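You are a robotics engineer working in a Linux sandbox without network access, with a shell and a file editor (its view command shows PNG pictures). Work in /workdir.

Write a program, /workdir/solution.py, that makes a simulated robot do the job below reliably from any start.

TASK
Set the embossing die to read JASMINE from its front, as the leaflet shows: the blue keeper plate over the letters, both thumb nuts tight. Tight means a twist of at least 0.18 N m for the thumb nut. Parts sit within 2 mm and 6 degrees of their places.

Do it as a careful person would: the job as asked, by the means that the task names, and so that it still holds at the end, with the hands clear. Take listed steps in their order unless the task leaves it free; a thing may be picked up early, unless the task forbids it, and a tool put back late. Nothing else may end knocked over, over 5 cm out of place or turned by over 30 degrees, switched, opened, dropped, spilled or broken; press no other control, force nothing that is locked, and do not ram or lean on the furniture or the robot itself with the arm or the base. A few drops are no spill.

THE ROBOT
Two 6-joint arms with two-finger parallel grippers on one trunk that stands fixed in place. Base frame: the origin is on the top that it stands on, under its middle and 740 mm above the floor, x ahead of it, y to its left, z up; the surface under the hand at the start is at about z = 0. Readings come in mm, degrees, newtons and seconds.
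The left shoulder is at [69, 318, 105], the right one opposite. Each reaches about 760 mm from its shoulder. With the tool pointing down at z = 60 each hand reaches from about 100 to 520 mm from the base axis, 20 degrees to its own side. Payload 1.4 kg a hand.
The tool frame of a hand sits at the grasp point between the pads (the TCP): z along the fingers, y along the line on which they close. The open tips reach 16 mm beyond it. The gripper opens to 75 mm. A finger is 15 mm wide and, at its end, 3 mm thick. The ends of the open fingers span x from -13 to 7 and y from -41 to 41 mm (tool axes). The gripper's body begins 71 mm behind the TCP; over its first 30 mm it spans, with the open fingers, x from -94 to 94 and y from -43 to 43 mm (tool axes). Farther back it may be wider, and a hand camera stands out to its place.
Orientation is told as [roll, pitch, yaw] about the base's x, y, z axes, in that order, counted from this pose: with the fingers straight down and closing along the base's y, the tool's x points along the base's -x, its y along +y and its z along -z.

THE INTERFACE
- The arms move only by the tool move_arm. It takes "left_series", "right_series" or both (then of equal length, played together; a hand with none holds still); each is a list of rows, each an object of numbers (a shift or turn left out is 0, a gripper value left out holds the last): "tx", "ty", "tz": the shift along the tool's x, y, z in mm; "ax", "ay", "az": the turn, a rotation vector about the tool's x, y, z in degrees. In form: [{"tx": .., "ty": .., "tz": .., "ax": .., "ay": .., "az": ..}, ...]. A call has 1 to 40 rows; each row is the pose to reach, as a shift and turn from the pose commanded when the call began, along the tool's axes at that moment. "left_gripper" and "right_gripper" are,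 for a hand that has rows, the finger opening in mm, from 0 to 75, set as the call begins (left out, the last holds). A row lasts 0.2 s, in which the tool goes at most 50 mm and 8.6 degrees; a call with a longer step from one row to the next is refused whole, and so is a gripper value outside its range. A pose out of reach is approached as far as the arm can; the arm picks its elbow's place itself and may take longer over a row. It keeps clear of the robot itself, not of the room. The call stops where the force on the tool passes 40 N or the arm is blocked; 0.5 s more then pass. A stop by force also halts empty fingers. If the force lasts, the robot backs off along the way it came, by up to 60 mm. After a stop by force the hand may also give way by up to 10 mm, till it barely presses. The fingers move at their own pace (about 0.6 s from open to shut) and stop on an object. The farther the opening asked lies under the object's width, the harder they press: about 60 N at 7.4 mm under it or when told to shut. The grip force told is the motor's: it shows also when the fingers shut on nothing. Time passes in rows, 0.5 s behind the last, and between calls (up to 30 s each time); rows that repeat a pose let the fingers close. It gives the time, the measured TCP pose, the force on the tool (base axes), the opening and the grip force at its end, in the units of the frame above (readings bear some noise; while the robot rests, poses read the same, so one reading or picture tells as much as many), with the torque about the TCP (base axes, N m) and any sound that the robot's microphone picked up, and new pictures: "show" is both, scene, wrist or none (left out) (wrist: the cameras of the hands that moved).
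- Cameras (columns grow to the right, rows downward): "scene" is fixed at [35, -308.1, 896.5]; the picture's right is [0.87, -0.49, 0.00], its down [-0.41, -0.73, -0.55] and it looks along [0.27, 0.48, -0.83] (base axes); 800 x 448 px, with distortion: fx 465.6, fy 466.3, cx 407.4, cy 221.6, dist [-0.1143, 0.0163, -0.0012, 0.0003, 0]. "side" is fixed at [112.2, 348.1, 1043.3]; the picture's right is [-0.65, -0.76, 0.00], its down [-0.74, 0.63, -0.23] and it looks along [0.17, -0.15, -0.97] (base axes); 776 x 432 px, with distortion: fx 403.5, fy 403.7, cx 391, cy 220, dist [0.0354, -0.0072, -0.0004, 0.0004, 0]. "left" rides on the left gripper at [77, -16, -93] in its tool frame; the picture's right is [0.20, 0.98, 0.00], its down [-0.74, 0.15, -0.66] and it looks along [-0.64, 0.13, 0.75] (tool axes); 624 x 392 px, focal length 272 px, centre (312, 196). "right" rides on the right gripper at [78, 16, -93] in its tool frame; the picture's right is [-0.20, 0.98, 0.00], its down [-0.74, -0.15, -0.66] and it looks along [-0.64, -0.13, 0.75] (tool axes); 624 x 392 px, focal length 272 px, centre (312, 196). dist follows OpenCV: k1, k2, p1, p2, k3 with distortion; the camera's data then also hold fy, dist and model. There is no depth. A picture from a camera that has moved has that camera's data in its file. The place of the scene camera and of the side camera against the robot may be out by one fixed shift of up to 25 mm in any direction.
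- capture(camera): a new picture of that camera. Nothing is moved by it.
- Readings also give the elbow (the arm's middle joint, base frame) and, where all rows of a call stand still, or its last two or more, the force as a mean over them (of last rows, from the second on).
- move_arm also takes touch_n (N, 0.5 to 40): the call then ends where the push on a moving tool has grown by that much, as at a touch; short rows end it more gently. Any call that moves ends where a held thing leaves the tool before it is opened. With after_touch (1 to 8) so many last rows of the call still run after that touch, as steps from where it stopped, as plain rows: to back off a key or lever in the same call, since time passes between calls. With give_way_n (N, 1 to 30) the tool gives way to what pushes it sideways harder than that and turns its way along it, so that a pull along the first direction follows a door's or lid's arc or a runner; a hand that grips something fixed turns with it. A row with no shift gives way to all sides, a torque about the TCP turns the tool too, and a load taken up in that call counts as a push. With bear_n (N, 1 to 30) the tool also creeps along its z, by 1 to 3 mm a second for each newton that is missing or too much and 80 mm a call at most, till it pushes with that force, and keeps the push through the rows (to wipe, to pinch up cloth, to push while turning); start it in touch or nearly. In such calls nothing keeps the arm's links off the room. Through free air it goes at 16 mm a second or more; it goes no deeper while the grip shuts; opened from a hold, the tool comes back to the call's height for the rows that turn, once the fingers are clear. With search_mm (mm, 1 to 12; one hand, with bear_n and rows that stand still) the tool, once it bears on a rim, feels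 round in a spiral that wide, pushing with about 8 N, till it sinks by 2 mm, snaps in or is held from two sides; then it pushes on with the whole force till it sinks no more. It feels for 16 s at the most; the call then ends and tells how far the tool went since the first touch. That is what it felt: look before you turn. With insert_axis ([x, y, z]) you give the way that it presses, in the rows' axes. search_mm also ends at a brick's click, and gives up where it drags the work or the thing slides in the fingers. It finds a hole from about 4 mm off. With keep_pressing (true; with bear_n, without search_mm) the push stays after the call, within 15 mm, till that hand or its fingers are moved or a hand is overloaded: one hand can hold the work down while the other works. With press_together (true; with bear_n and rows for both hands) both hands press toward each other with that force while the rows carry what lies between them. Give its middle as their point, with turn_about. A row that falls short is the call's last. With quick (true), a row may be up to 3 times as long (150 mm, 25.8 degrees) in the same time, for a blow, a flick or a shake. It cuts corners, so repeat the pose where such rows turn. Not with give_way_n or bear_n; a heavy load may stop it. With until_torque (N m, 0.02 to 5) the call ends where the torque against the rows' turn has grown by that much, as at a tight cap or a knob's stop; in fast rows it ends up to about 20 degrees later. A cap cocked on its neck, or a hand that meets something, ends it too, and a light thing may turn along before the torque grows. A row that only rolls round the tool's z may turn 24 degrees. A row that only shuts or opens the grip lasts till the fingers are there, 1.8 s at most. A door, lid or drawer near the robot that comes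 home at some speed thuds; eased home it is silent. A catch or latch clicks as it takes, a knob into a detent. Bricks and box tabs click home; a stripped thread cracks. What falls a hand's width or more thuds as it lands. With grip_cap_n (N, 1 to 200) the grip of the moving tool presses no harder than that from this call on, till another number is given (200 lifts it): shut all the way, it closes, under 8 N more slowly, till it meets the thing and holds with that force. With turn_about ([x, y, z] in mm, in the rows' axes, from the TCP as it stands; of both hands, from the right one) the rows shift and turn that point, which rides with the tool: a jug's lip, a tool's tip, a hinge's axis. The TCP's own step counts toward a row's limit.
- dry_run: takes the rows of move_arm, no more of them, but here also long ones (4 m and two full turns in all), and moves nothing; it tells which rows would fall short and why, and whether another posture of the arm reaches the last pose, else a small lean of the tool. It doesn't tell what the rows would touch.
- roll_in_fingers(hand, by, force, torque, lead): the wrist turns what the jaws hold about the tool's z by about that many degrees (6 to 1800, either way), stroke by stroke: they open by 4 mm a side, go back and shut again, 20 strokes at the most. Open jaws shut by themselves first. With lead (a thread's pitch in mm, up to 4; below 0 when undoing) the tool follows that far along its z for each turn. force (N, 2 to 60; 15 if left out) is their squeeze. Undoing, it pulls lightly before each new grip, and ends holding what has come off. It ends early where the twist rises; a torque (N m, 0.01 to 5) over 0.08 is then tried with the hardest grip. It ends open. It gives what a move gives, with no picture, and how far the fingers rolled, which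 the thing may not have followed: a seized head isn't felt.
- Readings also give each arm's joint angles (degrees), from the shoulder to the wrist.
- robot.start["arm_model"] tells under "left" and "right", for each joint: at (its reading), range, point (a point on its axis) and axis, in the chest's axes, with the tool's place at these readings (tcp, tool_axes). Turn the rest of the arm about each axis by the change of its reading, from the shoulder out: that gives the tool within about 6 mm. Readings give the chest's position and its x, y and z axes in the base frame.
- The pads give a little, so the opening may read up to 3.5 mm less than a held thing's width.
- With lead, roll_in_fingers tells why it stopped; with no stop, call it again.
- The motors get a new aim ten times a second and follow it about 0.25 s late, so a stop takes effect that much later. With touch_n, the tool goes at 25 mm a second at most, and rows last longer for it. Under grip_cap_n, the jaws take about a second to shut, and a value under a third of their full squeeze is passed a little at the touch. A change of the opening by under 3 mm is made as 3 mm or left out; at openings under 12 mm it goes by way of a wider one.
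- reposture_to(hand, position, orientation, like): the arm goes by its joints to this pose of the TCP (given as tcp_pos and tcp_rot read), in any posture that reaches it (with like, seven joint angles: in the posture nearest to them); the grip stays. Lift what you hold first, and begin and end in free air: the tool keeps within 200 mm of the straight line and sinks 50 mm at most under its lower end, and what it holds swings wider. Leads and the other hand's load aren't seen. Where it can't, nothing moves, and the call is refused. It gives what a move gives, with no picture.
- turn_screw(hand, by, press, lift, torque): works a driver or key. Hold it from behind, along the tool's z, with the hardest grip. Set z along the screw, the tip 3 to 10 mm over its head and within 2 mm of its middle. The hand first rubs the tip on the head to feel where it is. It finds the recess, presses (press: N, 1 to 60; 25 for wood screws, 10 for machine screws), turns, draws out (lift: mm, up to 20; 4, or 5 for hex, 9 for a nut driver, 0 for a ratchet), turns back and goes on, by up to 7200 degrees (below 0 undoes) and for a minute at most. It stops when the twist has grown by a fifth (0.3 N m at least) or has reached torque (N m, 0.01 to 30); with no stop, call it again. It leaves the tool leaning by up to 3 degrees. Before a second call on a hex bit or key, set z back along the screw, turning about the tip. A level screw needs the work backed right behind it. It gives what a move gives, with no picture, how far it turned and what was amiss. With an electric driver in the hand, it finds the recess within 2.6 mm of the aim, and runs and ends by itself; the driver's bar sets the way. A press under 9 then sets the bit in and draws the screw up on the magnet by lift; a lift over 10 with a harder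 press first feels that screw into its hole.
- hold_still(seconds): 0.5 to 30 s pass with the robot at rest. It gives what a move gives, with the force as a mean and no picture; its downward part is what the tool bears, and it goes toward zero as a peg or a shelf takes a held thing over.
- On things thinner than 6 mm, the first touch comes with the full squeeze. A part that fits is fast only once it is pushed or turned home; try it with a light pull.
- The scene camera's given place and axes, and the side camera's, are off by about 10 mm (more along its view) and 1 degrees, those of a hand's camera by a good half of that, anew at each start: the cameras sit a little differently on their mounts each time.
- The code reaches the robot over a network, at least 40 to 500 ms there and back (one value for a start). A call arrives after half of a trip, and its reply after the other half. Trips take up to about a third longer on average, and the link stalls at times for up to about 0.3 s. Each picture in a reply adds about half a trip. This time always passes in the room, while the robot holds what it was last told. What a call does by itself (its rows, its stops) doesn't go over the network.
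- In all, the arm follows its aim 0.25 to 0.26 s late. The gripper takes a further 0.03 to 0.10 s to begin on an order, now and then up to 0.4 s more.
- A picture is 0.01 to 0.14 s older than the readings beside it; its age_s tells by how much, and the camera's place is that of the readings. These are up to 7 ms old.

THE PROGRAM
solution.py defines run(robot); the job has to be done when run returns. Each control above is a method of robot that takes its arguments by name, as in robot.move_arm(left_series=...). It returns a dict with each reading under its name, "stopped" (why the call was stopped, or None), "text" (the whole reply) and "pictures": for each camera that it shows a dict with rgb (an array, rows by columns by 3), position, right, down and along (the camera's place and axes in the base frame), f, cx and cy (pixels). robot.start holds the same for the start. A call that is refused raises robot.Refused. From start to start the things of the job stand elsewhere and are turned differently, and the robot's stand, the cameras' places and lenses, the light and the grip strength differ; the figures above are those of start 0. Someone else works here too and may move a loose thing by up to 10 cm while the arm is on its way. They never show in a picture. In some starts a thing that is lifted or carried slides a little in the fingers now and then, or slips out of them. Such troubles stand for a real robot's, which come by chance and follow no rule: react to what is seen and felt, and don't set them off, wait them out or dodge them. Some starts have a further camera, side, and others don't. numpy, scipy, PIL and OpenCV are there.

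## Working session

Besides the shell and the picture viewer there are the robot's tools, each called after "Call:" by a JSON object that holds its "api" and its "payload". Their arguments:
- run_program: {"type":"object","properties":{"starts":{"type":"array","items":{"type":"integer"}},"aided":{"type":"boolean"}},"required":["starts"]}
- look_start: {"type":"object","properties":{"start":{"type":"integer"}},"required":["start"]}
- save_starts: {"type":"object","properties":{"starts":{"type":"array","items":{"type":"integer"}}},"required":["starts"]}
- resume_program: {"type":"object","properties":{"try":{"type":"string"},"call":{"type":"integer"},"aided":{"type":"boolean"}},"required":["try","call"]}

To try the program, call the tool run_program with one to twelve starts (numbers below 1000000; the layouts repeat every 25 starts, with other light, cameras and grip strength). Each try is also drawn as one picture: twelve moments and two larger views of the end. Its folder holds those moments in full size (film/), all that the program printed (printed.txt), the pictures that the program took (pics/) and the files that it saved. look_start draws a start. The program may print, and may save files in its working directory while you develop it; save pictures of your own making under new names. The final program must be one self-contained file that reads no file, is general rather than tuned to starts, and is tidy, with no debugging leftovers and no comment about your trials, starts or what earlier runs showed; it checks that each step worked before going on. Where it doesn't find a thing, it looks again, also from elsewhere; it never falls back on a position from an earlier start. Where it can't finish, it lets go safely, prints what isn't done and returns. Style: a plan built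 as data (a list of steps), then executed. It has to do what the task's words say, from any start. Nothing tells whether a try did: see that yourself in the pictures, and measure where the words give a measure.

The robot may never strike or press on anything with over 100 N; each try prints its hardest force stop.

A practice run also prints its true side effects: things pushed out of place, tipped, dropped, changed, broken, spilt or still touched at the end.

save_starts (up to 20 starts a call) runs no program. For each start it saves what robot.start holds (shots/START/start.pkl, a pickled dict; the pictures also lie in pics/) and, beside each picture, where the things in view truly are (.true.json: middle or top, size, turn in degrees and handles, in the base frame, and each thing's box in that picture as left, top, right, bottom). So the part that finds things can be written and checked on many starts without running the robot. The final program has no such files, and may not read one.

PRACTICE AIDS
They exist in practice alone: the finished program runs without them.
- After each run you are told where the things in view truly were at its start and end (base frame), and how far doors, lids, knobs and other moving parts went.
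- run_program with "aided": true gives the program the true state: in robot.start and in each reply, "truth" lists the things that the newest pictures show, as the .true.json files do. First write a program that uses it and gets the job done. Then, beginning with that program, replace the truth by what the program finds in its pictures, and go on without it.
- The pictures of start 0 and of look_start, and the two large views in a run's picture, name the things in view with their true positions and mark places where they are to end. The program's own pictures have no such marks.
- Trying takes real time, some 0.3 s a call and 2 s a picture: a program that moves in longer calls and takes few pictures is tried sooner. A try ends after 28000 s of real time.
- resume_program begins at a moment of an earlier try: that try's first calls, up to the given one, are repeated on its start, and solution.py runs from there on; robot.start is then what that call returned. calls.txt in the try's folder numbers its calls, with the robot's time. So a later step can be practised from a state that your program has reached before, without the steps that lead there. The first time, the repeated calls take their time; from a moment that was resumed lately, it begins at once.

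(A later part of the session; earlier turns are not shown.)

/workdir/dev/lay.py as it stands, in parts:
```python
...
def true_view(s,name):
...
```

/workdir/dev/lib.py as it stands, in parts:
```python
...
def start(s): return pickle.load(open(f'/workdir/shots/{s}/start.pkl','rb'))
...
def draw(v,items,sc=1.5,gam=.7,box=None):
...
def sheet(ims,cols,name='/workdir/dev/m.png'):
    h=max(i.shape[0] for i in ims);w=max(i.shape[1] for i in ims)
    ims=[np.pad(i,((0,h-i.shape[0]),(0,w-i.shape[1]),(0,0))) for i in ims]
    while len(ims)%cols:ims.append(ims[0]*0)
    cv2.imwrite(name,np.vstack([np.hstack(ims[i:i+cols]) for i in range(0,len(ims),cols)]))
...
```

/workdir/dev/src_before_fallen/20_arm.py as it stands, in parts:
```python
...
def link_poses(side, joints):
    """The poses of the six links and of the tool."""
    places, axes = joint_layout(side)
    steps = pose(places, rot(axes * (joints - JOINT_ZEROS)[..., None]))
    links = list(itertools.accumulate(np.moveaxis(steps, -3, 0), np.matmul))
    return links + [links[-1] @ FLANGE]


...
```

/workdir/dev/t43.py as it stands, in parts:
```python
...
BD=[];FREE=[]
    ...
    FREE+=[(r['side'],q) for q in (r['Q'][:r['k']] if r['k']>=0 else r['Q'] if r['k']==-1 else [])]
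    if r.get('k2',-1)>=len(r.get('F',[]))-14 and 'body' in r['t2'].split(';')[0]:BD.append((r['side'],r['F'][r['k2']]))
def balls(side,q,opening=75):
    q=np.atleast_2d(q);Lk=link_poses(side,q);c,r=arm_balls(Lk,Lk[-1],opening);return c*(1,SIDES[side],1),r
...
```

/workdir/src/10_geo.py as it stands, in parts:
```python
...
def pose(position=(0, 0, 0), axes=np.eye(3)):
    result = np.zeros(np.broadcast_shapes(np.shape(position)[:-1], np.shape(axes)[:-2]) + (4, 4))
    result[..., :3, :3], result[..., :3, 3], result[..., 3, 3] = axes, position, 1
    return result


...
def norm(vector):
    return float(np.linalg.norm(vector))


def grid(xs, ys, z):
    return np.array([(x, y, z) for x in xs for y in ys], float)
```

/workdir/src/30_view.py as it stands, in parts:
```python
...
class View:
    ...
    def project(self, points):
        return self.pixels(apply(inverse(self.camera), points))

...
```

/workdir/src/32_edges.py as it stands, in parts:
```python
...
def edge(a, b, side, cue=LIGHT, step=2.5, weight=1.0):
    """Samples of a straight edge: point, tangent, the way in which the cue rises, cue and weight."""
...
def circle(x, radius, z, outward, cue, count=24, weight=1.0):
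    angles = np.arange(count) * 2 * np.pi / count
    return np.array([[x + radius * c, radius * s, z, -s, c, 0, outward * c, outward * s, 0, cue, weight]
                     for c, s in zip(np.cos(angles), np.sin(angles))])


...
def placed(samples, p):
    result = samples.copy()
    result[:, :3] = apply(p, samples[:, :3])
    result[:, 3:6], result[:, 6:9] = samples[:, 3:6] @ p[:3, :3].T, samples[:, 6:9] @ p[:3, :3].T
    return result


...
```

```bash
cd /workdir/dev; sed -i "s/if r.get('k2',-1)>=len(r.get('F',\[\]))-14 and/if 'F' in r and r['k2']>=max(0,len(r['F'])-14) and/" t43.py; python3 t43.py
```

```text
Counter({"the arm would meet the robot's body": 354, '(-1, None)': 324, 'joint 4 at its end (1 is at the shoulder)': 104, 'the arm would meet the other arm': 24, '(1, -1)': 13, 'joint 6 at its end (1 is at the shoulder)': 10, 'the arm is stretched': 8, "the arm can't take that pose from this posture": 1}) 348 22385
232 [-45.78 -15.52  -6.32   1.23  12.65  32.87  41.73  88.94]
116 [ 23.96  45.05  60.97  66.44  70.2   83.05  92.38 120.98]
```

View /workdir/dev/m.png

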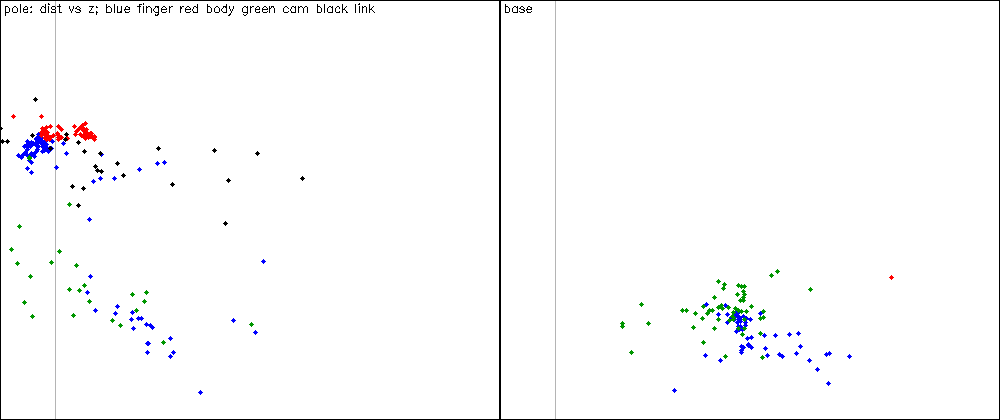

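```bash
cd /workdir/dev; cat > t44.py <<'EOF'
from t43 import *
from scipy.spatial import cKDTree
C=[];
for s in SIDES:
    q=np.array([q for t,q in FREE if t==s]);c,r=balls(s,q);C.append(c)
C=np.vstack(C);nh=len(r)-10
xs=np.arange(-200,260,5.);ys=np.arange(-150,480,5.)
ims=[]
trees=[(cKDTree(C[:,np.nonzero((r==R)&(np.arange(len(r))<nh))[0]].reshape(-1,3)),R) for R in np.unique(r[:nh])]
bc=np.array([balls(s,q)[0][0] for s,q in BD])
for z in(25,55,85,115,150,200,270,340):
    G=grid(xs,ys,z);d=np.min([t.query(G)[0]-R for t,R in trees],0).reshape(len(xs),len(ys))
    im=np.dstack([np.where(d<=0,255,np.clip(170-3*d,0,255))]*3).astype(np.uint8)[::-1,::-1];im=cv2.resize(im,None,fx=3,fy=3,interpolation=0)
    for x,y in((0,0),(60,300)):cv2.circle(im,(int((ys[-1]-y)*.6)+1,int((xs[-1]-x)*.6)+1),30,(0,0,255))
    cv2.putText(im,str(z),(3,14),0,.5,(0,160,0),2);ims.append(im)
sheet(ims,4)
EOF
rm -f m.png; python3 t44.py
```

```text
(no output)
```

View /workdir/dev/m.png

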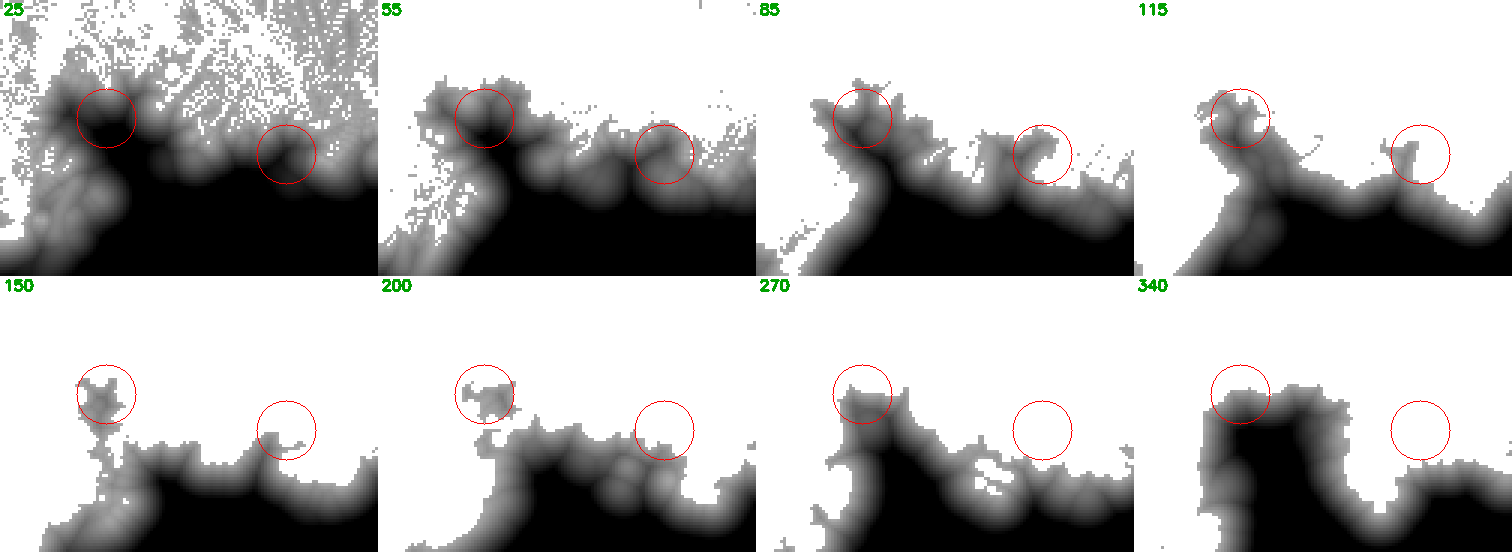

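```bash
cd /workdir/dev; cat > t45.py <<'EOF'
from lib import *
import lay
ims=[]
def pole(eye,v):return np.vstack([circle(0,42,0,1,0),circle(0,42,75,1,0),edge((0,0,0),(0,0,700),(1,0,0),step=10),placed(circle(0,50,0,1,0),pose((60,300,0))),placed(circle(0,50,0,1,0),pose((60,-300,0)))])
for s,n in((0,'side'),(16,'side'),(2,'side'),(16,'scene')):
    try:v=lay.true_view(s,n)
    except Exception as e:print(s,n,e);continue
    ims.append(draw(v,[(pole,pose())],1,.6))
sheet(ims,2)
EOF
rm -f m.png; python3 t45.py; python3 -c "
from lib import *
s=start(0);print(s.keys());print(s['arm_model'])" | cut -c1-1500
```

```text
dict_keys(['stopped', 'text', 't', 'left_tcp_pos', 'left_tcp_rot', 'left_wrist_force', 'left_wrist_torque', 'left_gripper_width', 'left_grip_force', 'left_joint angles', 'left_elbow', 'right_tcp_pos', 'right_tcp_rot', 'right_wrist_force', 'right_wrist_torque', 'right_gripper_width', 'right_grip_force', 'right_joint angles', 'right_elbow', 'chest position', 'chest axes', 'pictures', 'arm_model'])
{'left': {'at': [-62.09, 21.62, 0.0, 81.46, 76.48, 90.34, -61.96], 'range': [[-148.0, 173.0], [-88.0, 118.0], [0.0, 0.0], [2.0, 175.0], [-88.0, 88.0], [2.0, 178.0], [-118.0, 118.0]], 'point': [[60.0, 300.0, -40.9], [69.4, 317.7, 0.0], [69.4, 317.7, 0.0], [114.9, 403.6, 245.5], [233.0, 626.5, 248.5], [251.7, 661.9, 174.8], [233.1, 627.4, 139.2]], 'axis': [[0.0, 0.0, -1.0], [-0.8837, 0.468, 0.0], [0.0, 0.0, 0.0], [-0.8837, 0.468, 0.0], [-0.8837, 0.468, 0.0], [0.468, 0.8837, 0.0076], [0.0017, -0.0095, 1.0]], 'slides': [False, False, False, False, False, False, False], 'tcp': [188.9, 628.5, 8.2], 'tool_axes': [[-1.0, -0.0023, 0.0017], [-0.0023, 1.0, 0.0095], [-0.0017, 0.0095, -1.0]]}, 'right': {'at': [0.47, 26.24, 0.0, 73.43, 82.08, 89.74, 0.5], 'range': [[-148.0, 173.0],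 [-88.0, 118.0], [0.0, 0.0], [2.0, 175.0], [-88.0, 88.0], [2.0, 178.0], [-118.0, 118.0]], 'point': [[60.0, -300.0, -40.9], [80.0, -299.8, 0.0], [80.0, -299.8, 0.0], [196.7, -298.8, 236.8], [448.3, -296.8, 254.8], [485.5, -296.5, 179.6], [445.0, -296.7, 145.6]], 'axis': [[0.0, 0.0, 1.0], [-0.0083, 1.0, 0.0], [0.0, 0.0, 0.0], [-0.0083, 1.0, 0.0], [-0.0083, 1.0, 0.0], [-0.9995, -0.0083, 0.0306], [-0.0306, 0.0043, -0.9995]], 'slides': [False, False, False, False, False, False, False], 'tcp': [397.0, -296.1, 16.0], 'tool_axes': [[-0.9995, 0.0005, 0.0306], [0.0006, 1.0, 0.0043], [-0.0306, 0.0043, -0.9995]]}}
```

View /workdir/dev/m.png

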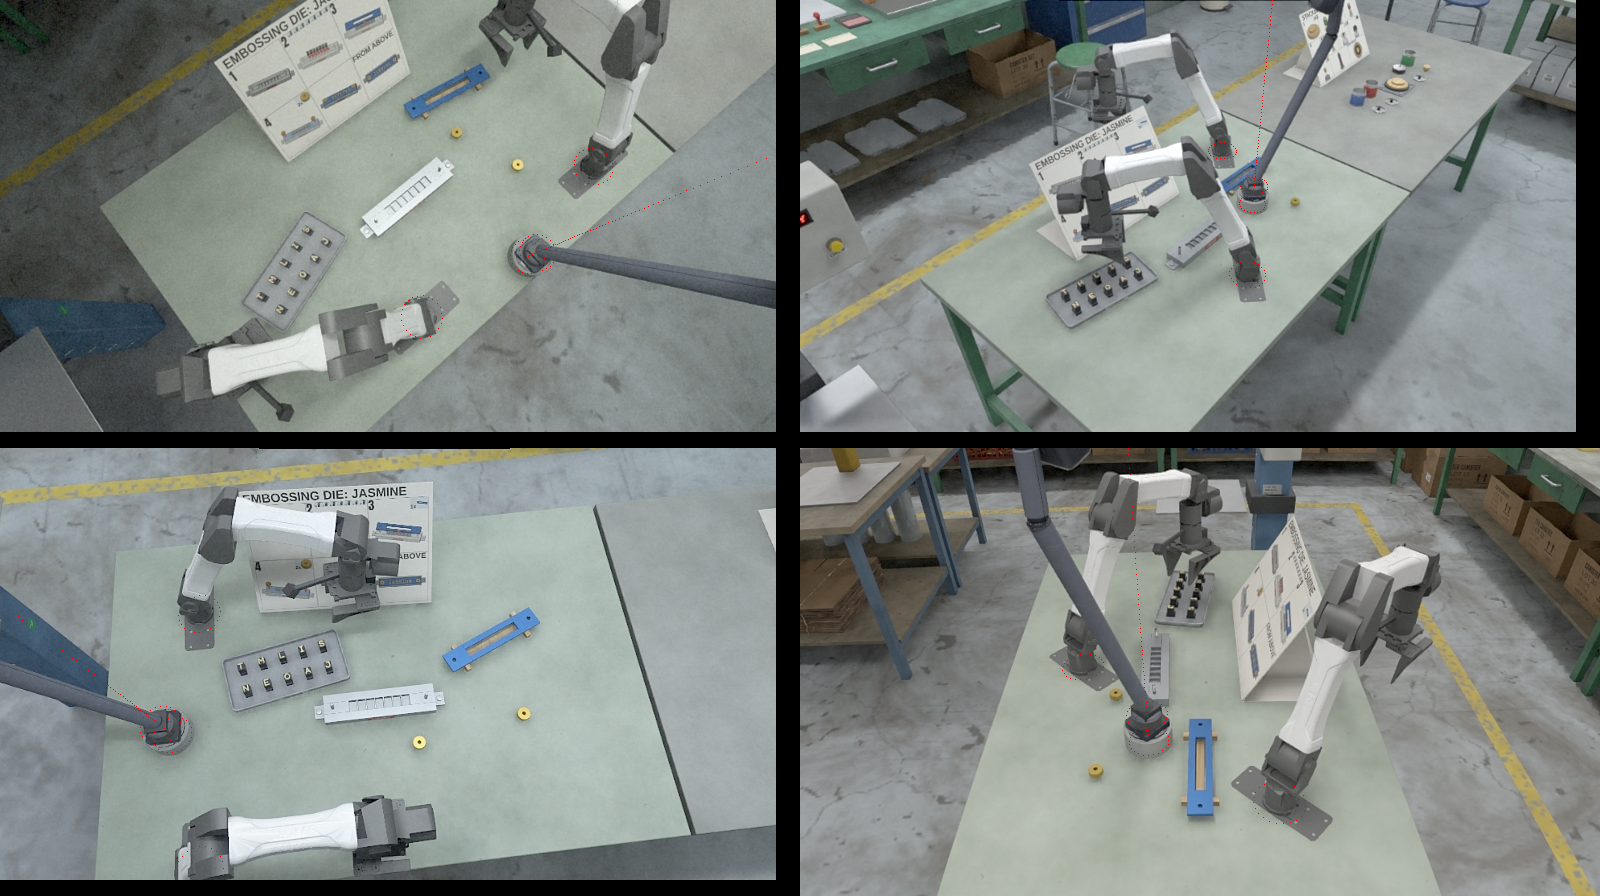

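```bash
cd /workdir/dev; cat > t46.py <<'EOF'
from t43 import *
import lay
def hit(v,u):
    r=least_squares(lambda p:v.project(np.array([p[0],0,p[1]]))-u,[-50,200.]);return r.x.round()
for s,n,us in((16,'side',[(458,183),(495,112),(533,37),(545,2)]),(16,'scene',[(345,257),(292,165),(238,72),(228,5)]),(0,'side',[(553,256),(660,273),(772,294)]),(2,'side',[(155,275),(80,250),(3,223)])):
    v=lay.true_view(s,n);print(s,n,[hit(v,u).tolist() for u in us])
def seg(c,a,b):
    a,b=np.array(a,float),np.array(b,float);t=np.clip((c-a)@(b-a)/((b-a)@(b-a)),0,1);return np.linalg.norm(c-a-t[...,None]*(b-a),axis=-1)
EOF
python3 t46.py
```

```text
16 side [[-13.0, 82.0], [-96.0, 327.0], [-167.0, 542.0], [-181.0, 630.0]]
16 scene [[-2.0, 103.0], [-98.0, 369.0], [-166.0, 552.0], [-164.0, 643.0]]
0 side [[-22.0, 127.0], [-103.0, 391.0], [-152.0, 530.0]]
2 side [[-5.0, 90.0], [-69.0, 275.0], [-114.0, 420.0]]
```

```bash
cd /workdir/dev; cat > t47.py <<'EOF'
from t43 import *
def seg(c,a,b):
    a,b=np.array(a,float),np.array(b,float);t=np.clip((c-a)@(b-a)/((b-a)@(b-a)),0,1);return np.linalg.norm(c-a-t[...,None]*(b-a),axis=-1)
nf=2*len(FINGER_BALLS);nh=nf+len(HAND_BALLS)
def feats(S):
    out=[]
    for s in SIDES:
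        q=np.array([q for t,q in S if t==s]);c,r=balls(s,q)
        pole=np.minimum(seg(c,(-5,0,90),(-166,0,548)),seg(c,(-166,0,548),(-166,0,900)))-r-22
        foot=np.linalg.norm(np.maximum(np.stack([np.hypot(c[...,0],c[...,1])-42,c[...,2]-75],-1),0),axis=-1)-r
        base=seg(c,(60,300,0),(60,300,105))-r
        G=[slice(0,nf),slice(nf,nf+14),slice(nf+14,nh),slice(nh,None)]
        out.append(np.c_[np.stack([X[:,g].min(1) for X in(pole,foot,base) for g in G],1),q])
    return np.vstack(out)
if __name__=='__main__':
    F=feats(FREE);B=feats(BD);names=[a+b for a in('pole','foot','base') for b in('F','B','C','L')]
    for k,n in enumerate(names):print(n,'free',np.percentile(F[:,k],[0,.1,.5,1,2,5]).round(),'bd',np.percentile(B[:,k],[0,5,10,25,50]).round())
    thr=np.percentile(F[:,:11],0.1,axis=0);ex=B[:,:11]-thr;w=ex.argmin(1)
    print(collections.Counter(names[i] for i in w));print(np.percentile(ex.min(1),[10,50,75,90,95,100]))
    for i in np.argsort(-ex.min(1))[:14]:print(names[w[i]],B[i].round())
EOF
python3 t47.py
```

```text
poleF free [ 0.  8. 26. 40. 61. 99.] bd [-8. -4. -2.  1. 19.]
poleB free [-11.  21.  43.  56.  76. 114.] bd [-12.  21.  25.  29.  48.]
poleC free [-34. -16.  16.  33.  54.  94.] bd [-37.   3.  20.  70. 105.]
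poleL free [-12.  33.  57.  72.  89. 117.] bd [-15.  52.  65.  84.  96.]
footF free [ -4.   6.  23.  36.  56. 102.] bd [ -5.   2.   8. 130. 143.]
footB free [ 23.  36.  57.  70.  88. 130.] bd [ 19.  41.  60. 170. 219.]
footC free [ -5.  29.  48.  59.  80. 117.] bd [ -3.  47.  70. 172. 214.]
footL free [ 75. 102. 117. 128. 142. 168.] bd [ 74. 109. 123. 183. 226.]
baseF free [ 45.  67.  76.  84.  96. 118.] bd [ 43.  65.  68. 115. 267.]
baseB free [ 57.  77.  89.  96. 107. 127.] bd [ 54.  80.  84. 125. 278.]
baseC free [ 24.  40.  60.  70.  83. 107.] bd [ 24.  59.  66. 115. 208.]
baseL free [-4. -4. -2. -1.  1.  3.] bd [-4.  1.  4.  8. 11.]
Counter({'poleF': 140, 'baseF': 59, 'baseC': 44, 'footF': 28, 'poleB': 18, 'baseB': 13, 'poleC': 13, 'footC': 10, 'footL': 10, 'poleL': 7, 'footB': 6})
[-12.96  -3.28   7.01  24.55  30.17  56.71]
footF [ 78. 101. 145. 136.  63. 100. 127. 165. 318. 312. 288.  19.  72.   5. 112.  29.  54. -48.]
footL [132. 145.  94. 111. 110. 128. 107. 149. 415. 425. 408.  30.  78.  47.  57.  68.  68.  60.]
baseB [112. 134. 204. 192.  81. 122. 181. 182. 141. 121. 146.   6.  48. -32. 156.  27.  41. -72.]
baseF [397. 417. 363. 257. 372. 398. 348. 246. 108. 135.  92.  17. -90.  -1. 131.  67.  80.  20.]
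footL [155. 156. 130. 130. 134. 136. 103. 142. 444. 378. 366.  25.  74.  25. 104.   1.  68.  -9.]
baseF [ 365.  384.  316.  233.  343.  370.  308.  234.  104.  129.   78.   13. -105.  -11.  132.   73.   89.    1.]
footL [119. 119. 217. 135.  97. 101. 198. 139. 106. 118. 129.  11.  69. -19. 144.  51.  91. -62.]
baseC [289. 297. 284. 237. 268. 278. 265. 226. 170. 158.  75.   5.  12. -36. 144.  39.  92.  -8.]
baseC [ 430.  368.  345.  119.  419.  381.  329.  170.  173.  156.   75.    1. -100.  -48.  145.   37.   92.   -4.]
baseC [444. 393. 356. 121. 424. 383. 335. 192. 173. 128.  75.   4. -84. -38. 156.  24. 103.   4.]
baseC [354. 319. 305. 199. 335. 320. 285. 212. 174. 143.  74.  -1.  -8. -53. 149.  33.  99.   0.]
baseC [ 415.  375.  322.  202.  400.  385.  307.  216.  154.  149.   74.    6. -121.  -31.  143.   43.   82.  -21.]
baseF [378. 392. 411. 193. 358. 373. 398. 223.  99. 112. 167.  10. -97. -22. 146.  55.  90. -99.]
baseF [382. 404. 325. 218. 360. 387. 316. 233.  99. 125.  80.  13. -74. -13. 132.  74.  90.   4.]
```

```bash
cd /workdir/dev; cat > t48.py <<'EOF'
from t47 import *
def segs(c,a,b):
    d=(b-a)[:,None];t=np.clip(((c-a[:,None])*d).sum(-1)/(d*d).sum(-1),0,1);return np.linalg.norm(c-a[:,None]-t[...,None]*d,axis=-1)
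def feats2(S):
    out=[]
    for s in SIDES:
        q=np.array([q for t,q in S if t==s]);c,r=balls(s,q);Lk=link_poses(s,q);m=np.array([1,SIDES[s],1])
        pole=(np.minimum(seg(c,(-5,0,90),(-166,0,548)),seg(c,(-166,0,548),(-166,0,900)))-r-22).min(1)
        foot=(np.linalg.norm(np.maximum(np.stack([np.hypot(c[...,0],c[...,1])-42,c[...,2]-75],-1),0),axis=-1)-r).min(1)
        other=(seg(c,(60,-300,0),(60,-300,105))-r).min(1)
        c,r=c[:,:nh],r[:nh]
        base=(seg(c,(60,300,0),(60,300,105))-r).min(1)
        upper=(segs(c,Lk[1][:,:3,3]*m,Lk[2][:,:3,3]*m)-r).min(1)
        out.append(np.c_[pole,foot,other,base,upper,Lk[-1][:,:3,3]*m,q])
    return np.vstack(out)
F=feats2(FREE);B=feats2(BD);names='pole foot other base upper'.split()
for k,n in enumerate(names):print(n,'free',np.percentile(F[:,k],[0,.1,.5,1,2,5]).round())
thr=np.array([0,0,60,66,50]);ex=B[:,:5]-thr;w=ex.argmin(1)
for k,n in enumerate(names):print(n,(w==k).sum(),np.percentile(B[w==k,k],[10,50,75,90,97,100]).round() if (w==k).any() else '')
for i in np.argsort(-ex.min(1))[:16]:print(names[w[i]],B[i].round())
print(feats2([('left',np.array(q,float)) for q in((140,4,108,67,91,-85),(134,16,93,69,90,-86),(132,20,103,55,92,-93))]+[('right',np.array(q,float)) for q in((38,-4,128,81,89,-2),(39,-24,127,85,89,-3),(-50,-18,108,65,90,0))]).round())
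EOF
python3 t48.py
```

```text
pole free [-34. -16.  10.  22.  39.  71.]
foot free [-5.  6. 20. 33. 50. 88.]
other free [ 58.  87. 107. 127. 154. 218.]
base free [24. 40. 60. 68. 78. 95.]
upper free [11. 27. 42. 50. 58. 74.]
pole 183 [-5.  0.  3. 14. 18. 43.]
foot 40 [-3.  2.  6.  9. 10. 63.]
other 5 [73. 85. 90. 92. 94. 94.]
base 31 [34. 59. 66. 82. 92. 94.]
upper 89 [ 36.  48.  51.  60.  81. 103.]
foot [ 78.  63. 187. 288. 248. 112. -92. 101.  72.   5. 112.  29.  54. -48.]
upper [112.  81. 355. 121. 103. 122.  81.  44.  48. -32. 156.  27.  41. -72.]
pole [ 43.  46. 160. 285. 229. 101. -79. 104.  92.  14.  96.  52.  97. -44.]
upper [119.  97. 368. 106.  89. 158. 164.  22.  69. -19. 144.  51.  91. -62.]
other [ 130.  103.   94.  366.  275.  143. -206.   54.   74.   25.  104.    1.   68.   -9.]
pole [ 33.  95. 231. 265. 237.  84. -62. 196.  88. -11. 108.  40.  84. -45.]
upper [193. 223. 520.  99.  82.  -4. 463.  23. -97. -22. 146.  55.  90. -99.]
upper [175. 221. 510.  98.  81. 113. 451.  25. -84. -24. 146.  52.  90.  58.]
other [  54.   32.   90.  348.  253.  111. -160.   27.   81.   33.   84.   42.   91.   37.]
base [256. 245. 565.  94.  86.  92. 452.  20. -35.   2. 143.  56. 118. -43.]
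base [ 53.  48. 371.  92.  77.  88. 130.  22.  67. -28. 150.  52.  91.  97.]
base [ 204.  226.  531.   91.   76.  -36.  427.   26. -101.  -19.  146.   62.  128.  107.]
other [ 103.   85.   85.  357.  264.   94. -186.   29.   80.   26.  103.   23.   86.  104.]
pole [ 24. 146. 338. 212. 165. -29.  40. 240. 112. -18.  98.  65.  90. -22.]
pole [ 21. 157. 340. 220. 170. -29.  36. 252. 112. -18.  95.  65.  90. -22.]
upper [ 184.  194.  440.   87.   70.    1.  459.   42. -122.  -47.  155.   50.   93.   86.]
[[   3.  100.  339.  232.  204. -131.   79.   93.  140.    4.  108.   67.   91.  -85.]
 [  -2.   87.  297.  291.  225. -151.   18.   95.  134.   16.   93.   69.   90.  -86.]
 [  24.   55.  270.  292.  234. -143.   -0.   32.  132.   20.  103.   55.   92.  -93.]
 [ 194.  173.  442.   93.   36.  135.  239.   82.   38.   -4.  128.   81.   89.   -2.]
 [ 200.  185.  452.   87.   35.  128.  244.  118.   39.  -24.  127.   85.   89.   -3.]
 [ 197.  227.  546.  168.  131.  218.  488.  180.  -50.  -18.  108.   65.   90.    0.]]
```

```bash
cd /workdir; awk -F'[][|]' '$2>=41 && $2<=150' runs/044_start52/out.txt | grep -v "^.[0-9|s]*. play" | cut -c1-200 | head -60; grep "nut height" runs/044_start52/out.txt runs/044_start55/out.txt | cut -c1-190 | tail -24
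```

```text
[41|116s] spot l die 28 [-0.74  0.13 -0.55 -0.39 -0.14  0.01] 0.85 570 [472.  15.  24.] 1 
[41|116s] front -1 {-1: np.float32(0.5435446), 1: 0}
[41|116s] done: find the die and its front
[41|116s] ===== find the letters, the plate and the nuts
[43|121s] spot l tray 150 [-17.5 -12.5   0.    0.    0.    0. ] None [258. 118.   0.] 12 ([263.0, 122.0, 7.0], 11.0, 0)
[47|128s] tray [('J', 258, 118, 12, 1), ('A', 312, 105, 12, 0), ('S', 347, 169, 15, 0), ('M', 206, 136, 12, 0), ('I', 300, 160, 9, 0), ('N', 170, 71, 12, 0), ('E', 258, 118, 12, 1), ('T', 158, 126, 12
[47|128s] leaflet [(array([418., 348.]), 0)] ([422.0, 366.0, 133.0], -3.0, 0, [0.0, 265.0])
[49|135s] spot l plate 150 [-20.36  15.1    0.21  -0.17   0.12   1.01] 0.96 449 [750. 155.  14.] 25 ([753.0, 138.0, 18.0], 24.0, 0)
[52|149s] spot r nut 150 NONE 0.00 0 [552. -88.   0.] 0 [([463.0, -99.0, 9.0], 171.0, 0), ([792.0, -51.0, 9.0], 21.0, 0)]
[52|149s] fallen? nut 150 [] [([463.0, -99.0, 9.0], 171.0, 0), ([792.0, -51.0, 9.0], 21.0, 0)]
[57|158s] spot r nut 150 [-86.18  -8.51  -4.8   -1.36   0.23   0.  ] 0.93 66 [466. -96.   0.] 0 [([463.0, -99.0, 9.0], 171.0, 0), ([792.0, -51.0, 9.0], 21.0, 0)]
[59|163s] spot r nut 150 [ 2.4   1.62 -2.31 -0.01  0.28 -0.  ] 0.94 74 [800. -38.   0.] 0 [([463.0, -99.0, 9.0], 171.0, 0), ([792.0, -51.0, 9.0], 21.0, 0)]
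[59|163s] done: find the letters, the plate and the nuts
[59|163s] ===== fetch the far parts
[59|163s] move plate left cost 8.7 tilt 66 spot [ 540.  -160.    12.5] 0 rim True
[62|183s] spot l plate 20 [-5.78 -2.34 -0.08  0.1  -0.02  0.58] 0.86 396 [744. 153.  14.] 26 ([753.0, 138.0, 18.0], 24.0, 0)
[65|187s] again [-0.05  1.13  0.06  0.15 -0.08  0.1 ] 0.83 379
[74|206s] spot l plate 150 [10.54  3.25  0.15 -0.04  0.15 -0.04] 0.87 406 [754. 156.  14.] 26 ([759.0, 139.0, 18.0], 24.0, 0)
[74|206s] move plate left cost 8.8 tilt 66 spot [ 540.  -160.    12.5] 0 rim True
[76|218s] spot l plate 20 [-3.18  1.78 -0.19  0.12 -0.1   0.34] 0.84 385 [751. 158.  14.] 26 ([759.0, 139.0, 18.0], 24.0, 0)
[78|221s] again [ 0.01 -2.09 -0.21  0.25 -0.08 -0.22] 0.81 368
[87|241s] spot l plate 150 [11.11  1.38 -0.21  0.06  0.01 -0.34] 0.95 445 [762. 159.  14.] 26 ([767.0, 141.0, 18.0], 24.0, 0)
[87|241s] move plate left cost 8.9 tilt 66 spot [ 540.  -190.    12.5] 0 rim True
[89|252s] spot l plate 20 [-3.79 -1.15  0.34  0.04 -0.13  0.26] 0.85 347 [759. 158.  14.] 26 ([767.0, 141.0, 18.0], 24.0, 0)
[94|262s] again [-0.38 -1.33  0.4   0.14 -0.25 -0.07] 0.74 307
[104|290s] set down plate lean 0 [ 540.  -190.    12.5]
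[107|306s] spot r plate 150 [42.57 25.99 -1.58  0.06  0.28 -6.52] 0.72 340 [ 583. -164.    0.] -7 ([578.0, -170.0, 4.0], -8.0, 0)
[107|306s] move nut right cost 17.3 tilt 66 spot [300. -40.   0.] 60 rim True
[109|316s] spot r nut 20 [-3.76 -2.24  0.1   0.42  0.26 -0.01] 0.99 78 [796. -41.   0.] 0 [([463.0, -99.0, 9.0], 171.0, 0), ([792.0, -51.0, 9.0], 21.0, 0)]
[109|316s] move nut right cost 17.2 tilt 66 spot [300. -40.   0.] 60 rim True
[111|323s] spot r nut 20 [-0.63 -0.38 -0.13  0.43  0.22 -0.01] 0.99 77 [796. -41.   0.] 0 [([463.0, -99.0, 9.0], 171.0, 0), ([792.0, -51.0, 9.0], 21.0, 0)]
[111|323s] move nut right cost 11.9 tilt 69 spot [ 480. -220.    0.] 30 rim True
[113|329s] spot r nut 20 [-1.02  0.26  0.27  0.47  0.37  0.01] 0.97 76 [794. -41.   0.] 0 [([463.0, -99.0, 9.0], 171.0, 0), ([792.0, -51.0, 9.0], 21.0, 0)]
[117|338s] again [ 0.12 -0.69  0.52  0.09 -0.02 -0.  ] 0.96 66
[121|346s] again [-0.12  0.58 -0.28 -0.05 -0.06 -0.  ] 0.99 69
[131|370s] set down nut lean 0 [ 480. -220.    0.]
[133|374s] spot r nut 150 [ -1.58  -1.38  -6.09   0.49   0.17 -30.  ] 0.91 68 [ 478. -221.    0.] 0 [([463.0, -99.0, 9.0], 171.0, 0), ([473.0, -225.0, 9.0], 51.0, 0)]
[133|374s] done: fetch the far parts
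[133|374s] ===== set the letter J
[135|381s] spot r letter J 150 NONE None [258. 118.   4.] 12 ([362.0, 113.0, 19.0], 11.0, 0)
[135|381s] fallen? letter J 150 [(2, [218.0, 86.0, 20.0], 0.78, 76)] ([362.0, 113.0, 19.0], 11.0, 0)
[135|381s] spot r letter J 10 NONE None [258. 118.   4.] 12 ([362.0, 113.0, 19.0], 11.0, 0)
[139|402s] spot l letter J 150 NONE None [258. 118.   4.] 12 ([362.0, 113.0, 19.0], 11.0, 0)
[139|402s] fallen? letter J 150 [(1, [217.0, 83.0, 19.0], 0.86, 86), (0, [359.0, 113.0, 19.0], 0.78, 76)] ([362.0, 113.0, 19.0], 11.0, 0)
[139|402s] spot l letter J 10 NONE None [258. 118.   4.] 12 ([362.0, 113.0, 19.0], 11.0, 0)
[139|402s] spot l letter J 10 NONE None [258. 118.   4.] 12 ([362.0, 113.0, 19.0], 11.0, 0)
[141|408s] spot l letter J 150 NONE None [258. 118.   4.] 12 ([362.0, 113.0, 19.0], 11.0, 0)
[141|408s] fallen? letter J 150 [(1, [218.0, 80.0, 19.0], 0.91, 58)] ([362.0, 113.0, 19.0], 11.0, 0)
[141|408s] spot l letter J 10 NONE None [258. 118.   4.] 12 ([362.0, 113.0, 19.0], 11.0, 0)
[143|414s] spot l letter J 150 [100.54  -2.33  -1.05   0.39   0.03   0.57] 0.85 97 [358. 115.   4.] 13 ([362.0, 113.0, 19.0], 11.0, 0)
[143|414s] move letter J left cost 1.9 tilt 8 final
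[145|420s] spot l letter J 20 [ 1.    1.   -0.56  0.05 -0.11  0.11] 0.82 98 [359. 116.   4.] 13 ([362.0, 113.0, 19.0], 11.0, 0)
[149|429s] again [-0.94 -0.56 -0.15 -0.09  0.08 -0.28] 0.76 90
runs/044_start52/out.txt:[402|1124s] nut height -0.2530293945986628 0.78 0.79 0.28 0.23 0.21 [([463.0, -99.0, 9.0], 171.0, 0), ([364.0, 10.0, 41.0], 81.0, 0)]
runs/044_start52/out.txt:[437|1186s] nut height 7.456147842006871 0.28 0.29 0.75 0.75 0.27 [([576.0, 10.0, 49.0], 158.0, 0), ([364.0, 10.0, 41.0], 78.0, 0)]
runs/044_start52/out.txt:[451|1231s] nut height None 0.30 0.38 0.35 0.23 0.33 [([576.0, 10.0, 47.0], -153.0, 0), ([364.0, 10.0, 41.0], 78.0, 0)]
runs/044_start52/out.txt:[465|1277s] nut height None 0.27 0.32 0.23 0.29 0.30 [([576.0, 10.0, 46.0], -95.0, 0), ([364.0, 10.0, 41.0], 78.0, 0)]
runs/044_start52/out.txt:[479|1325s] nut height None 0.25 0.31 0.29 0.27 0.33 [([576.0, 10.0, 45.0], -39.0, 0), ([364.0, 10.0, 41.0], 78.0, 0)]
runs/044_start52/out.txt:[492|1372s] nut height None 0.35 0.27 0.24 0.32 0.26 [([576.0, 10.0, 44.0], 17.0, 0), ([364.0, 10.0, 41.0], 78.0, 0)]
runs/044_start52/out.txt:[506|1421s] nut height None 0.32 0.36 0.24 0.24 0.26 [([576.0, 10.0, 43.0], 67.0, 0), ([364.0, 10.0, 41.0], 78.0, 0)]
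runs/044_start52/out.txt:[519|1464s] nut height 3.4641988875954866 0.25 0.42 0.35 0.34 0.36 [([576.0, 10.0, 42.0], 117.0, 0), ([364.0, 10.0, 41.0], 78.0, 0)]
runs/044_start52/out.txt:[532|1509s] nut height None 0.38 0.38 0.31 0.33 0.33 [([576.0, 10.0, 41.0], 170.0, 0), ([364.0, 10.0, 41.0], 78.0, 0)]
runs/044_start52/out.txt:[538|1520s] nut height -0.033935722286472014 0.52 0.28 0.31 0.31 0.32 [([576.0, 10.0, 41.0], 156.0, 0), ([364.0, 10.0, 41.0], 78.0, 0)]
runs/044_start55/out.txt:[292|771s] nut height 7.818840923901746 0.35 0.95 0.95 0.90 0.90 [([494.0, -73.0, 9.0], -44.0, 0), ([364.0, 10.0, 49.0], 65.0, 0)]
runs/044_start55/out.txt:[309|844s] nut height 5.522584242111023 0.33 0.72 0.73 0.74 0.40 [([494.0, -73.0, 9.0], -44.0, 0), ([364.0, 10.0, 46.0], 95.0, 0)]
runs/044_start55/out.txt:[325|922s] nut height 2.9134414694995066 0.79 0.81 0.82 0.81 0.40 [([494.0, -73.0, 9.0], -44.0, 0), ([364.0, 10.0, 44.0], 126.0, 0)]
runs/044_start55/out.txt:[341|1000s] nut height 0.4037257523009643 0.79 0.79 0.79 0.40 0.39 [([494.0, -73.0, 9.0], -44.0, 0), ([364.0, 10.0, 41.0], 157.0, 0)]
runs/044_start55/out.txt:[352|1031s] nut height 0.28802813346324285 0.63 0.62 0.63 0.30 0.29 [([494.0, -73.0, 9.0], -44.0, 0), ([364.0, 10.0, 41.0], 65.0, 0)]
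runs/044_start55/out.txt:[382|1096s] nut height 7.014694768339879 0.26 0.31 0.73 0.73 0.15 [([576.0, 10.0, 49.0], -44.0, 0), ([364.0, 10.0, 41.0], 58.0, 0)]
runs/044_start55/out.txt:[399|1146s] nut height 6.058842412326452 0.20 0.15 0.42 0.24 0.36 [([576.0, 10.0, 48.0], 28.0, 0), ([364.0, 10.0, 41.0], 58.0, 0)]
runs/044_start55/out.txt:[415|1198s] nut height 5.333559626200287 0.20 0.35 0.53 0.40 0.30 [([576.0, 10.0, 47.0], 105.0, 0), ([364.0, 10.0, 41.0], 58.0, 0)]
runs/044_start55/out.txt:[431|1250s] nut height 4.503901697860037 0.22 0.42 0.45 0.36 0.29 [([576.0, 10.0, 46.0], 177.0, 0), ([364.0, 10.0, 41.0], 58.0, 0)]
runs/044_start55/out.txt:[447|1303s] nut height 9.4294124357513 0.22 0.40 0.40 0.46 0.21 [([576.0, 10.0, 45.0], -107.0, 0), ([364.0, 10.0, 41.0], 58.0, 0)]
runs/044_start55/out.txt:[463|1352s] nut height 7.30550799220406 0.35 0.35 0.42 0.42 0.32 [([576.0, 10.0, 44.0], -37.0, 0), ([364.0, 10.0, 41.0], 58.0, 0)]
runs/044_start55/out.txt:[479|1402s] nut height None 0.34 0.34 0.27 0.33 0.22 [([576.0, 10.0, 43.0], 37.0, 0), ([364.0, 10.0, 41.0], 58.0, 0)]
runs/044_start55/out.txt:[495|1453s] nut height None 0.32 0.22 0.29 0.35 0.27 [([576.0, 10.0, 42.0], 114.0, 0), ([364.0, 10.0, 41.0], 58.0, 0)]
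runs/044_start55/out.txt:[507|1490s] nut height 0.23010946608948402 0.47 0.30 0.25 0.25 0.32 [([576.0, 10.0, 41.0], -48.0, 0), ([364.0, 10.0, 41.0], 58.0, 0)]
```

```bash
cd /workdir; awk -F'[][|]' '$2>=391 && $2<=410' runs/044_start58/out.txt | cut -c1-200 | head; awk -F'[][|]' '$2>=74 && $2<=155' runs/044_start69/out.txt | grep -v "play\|sink\|held\|die l" | cut -c1-200
```

```text
[391|1023s] done: fasten nut 1
[391|1023s] ===== fasten nut 2
[391|1023s] move nut right cost 3.4 tilt 45 final
[393|1027s] spot r nut 20 NONE 0.00 0 [ 505. -177.    0.] 0 [([414.0, -40.0, 41.0], -50.0, 0), ([514.0, -250.0, 9.0], -15.0, 0)]
[395|1029s] spot r nut 20 NONE 0.01 1 [ 505. -177.    0.] 0 [([414.0, -40.0, 41.0], -50.0, 0), ([514.0, -250.0, 9.0], -15.0, 0)]
[397|1034s] spot r nut 150 [  0.13 -82.13  -3.24  -0.61   0.05  -0.01] 0.81 51 [ 505. -259.    0.] 0 [([414.0, -40.0, 41.0], -50.0, 0), ([514.0, -250.0, 9.0], -15.0, 0)]
[397|1034s] move nut right cost 3.4 tilt 45 final
[399|1039s] spot r nut 20 [ 1.34  1.16 -3.57 -0.38  0.88  0.01] 0.91 71 [ 506. -257.    0.] 0 [([414.0, -40.0, 41.0], -50.0, 0), ([514.0, -250.0, 9.0], -15.0, 0)]
[402|1044s] again [-0.01 -0.31  1.26  0.09 -0.19 -0.  ] 0.70 63
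[406|1052s] again [-0.44  0.59  0.28  0.   -0.09  0.  ] 0.80 72
[74|179s] done: set the letter E
[74|179s] ===== set the letter N
[74|179s] move letter N left cost 4.6 tilt 48 spot [450. 470.   0.] -150 rim False
[76|184s] spot l letter N 20 [-13.56  -7.17   0.23   0.52   0.3    0.08] 0.92 117 [666. 474.   4.] -152 ([668.0, 456.0, 19.0], -154.0, 0)
[76|184s] move letter N left cost 4.5 tilt 42 spot [450. 470.   0.] -150 rim False
[78|188s] spot l letter N 20 [-0.64  1.25  0.74  0.64  0.4  -0.04] 0.98 119 [665. 476.   4.] -152 ([668.0, 456.0, 19.0], -154.0, 0)
[83|199s] again [-1.25 -0.21 -0.44  0.01  0.01  0.45] 0.80 104
[87|207s] again [-0.27 -0.46  0.2   0.26 -0.09  0.32] 0.78 98
[93|221s] set down letter N lean 0 [450. 470.   0.]
[95|226s] spot l letter N 150 [ 0.23 -1.64  1.75  0.56  0.16 -1.4 ] 0.78 102 [450. 468.   0.] -151 ([453.0, 456.0, 15.0], -153.0, 0)
[95|226s] move letter N left cost 1.8 tilt 8 final
[97|232s] spot l letter N 20 [ 0.11  2.63 -0.34  0.68  0.12  0.01] 0.84 113 [450. 471.   0.] -151 ([453.0, 456.0, 15.0], -153.0, 0)
[99|235s] again [-0.21 -0.01 -0.29  0.01  0.02  0.07] 0.79 106
[107|253s] aimed [ 0.19  1.   15.94  0.21  0.06  0.26] 7 -133 letter N ([283.0, 198.0, 45.0], -135.0, 1)
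[109|258s] work_in True [ 0.22  0.59  0.37 -0.1  -0.29  0.06]
[111|262s] done: set the letter N
[111|262s] ===== set the letter I
[111|262s] move letter I left cost 2.2 tilt 16 final
[113|266s] spot l letter I 20 [-6.26 -0.68  0.28  0.31 -0.12  2.38] 0.94 113 [564. 359.   4.] -153 ([563.0, 343.0, 19.0], -154.0, 0)
[118|276s] again [-0.38  0.25 -0.45  0.11  0.04  0.14] 0.91 104
[120|278s] again [ 0.23  0.07 -0.36  0.12  0.02  0.12] 0.88 91
[131|304s] aimed [-0.72  0.46 14.25  0.15  0.34  0.1 ] 16 -134 letter I ([296.0, 212.0, 43.0], -135.0, 1)
[133|309s] work_in True [ 0.23  1.66  0.61 -0.23 -0.3   0.01]
[135|313s] done: set the letter I
[135|313s] ===== set the letter M
[135|313s] move letter M left cost 6.3 tilt 38 final
[137|317s] spot l letter M 20 [-10.41   0.5    0.28   0.45  -0.19  -0.45] 0.94 106 [649. 404.   4.] -152 ([649.0, 385.0, 19.0], -154.0, 0)
[142|328s] again NONE 0.39 27
[145|332s] spot l tray 150 [-12.5  -5.    0.    0.    0.    0. ] None [600. 410.   0.] 28 ([594.0, 389.0, 7.0], -154.0, 0)
[149|339s] tray [('J', 495, 386, -152, 0), ('A', 538, 408, -152, 0), ('S', 520, 336, -149, 0), ('M', 648, 403, -152, 0), ('I', 302, 218, -133, 0), ('N', 288, 204, -133, 0), ('E', 274, 189, -133, 0), (
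[149|339s] move letter M left cost 4.9 tilt 35 final
[151|342s] spot l letter M 20 [ 0.76  0.26  0.53  0.41  0.27 -0.13] 0.98 119 [649. 404.   4.] -152 ([649.0, 385.0, 19.0], -154.0, 0)
```

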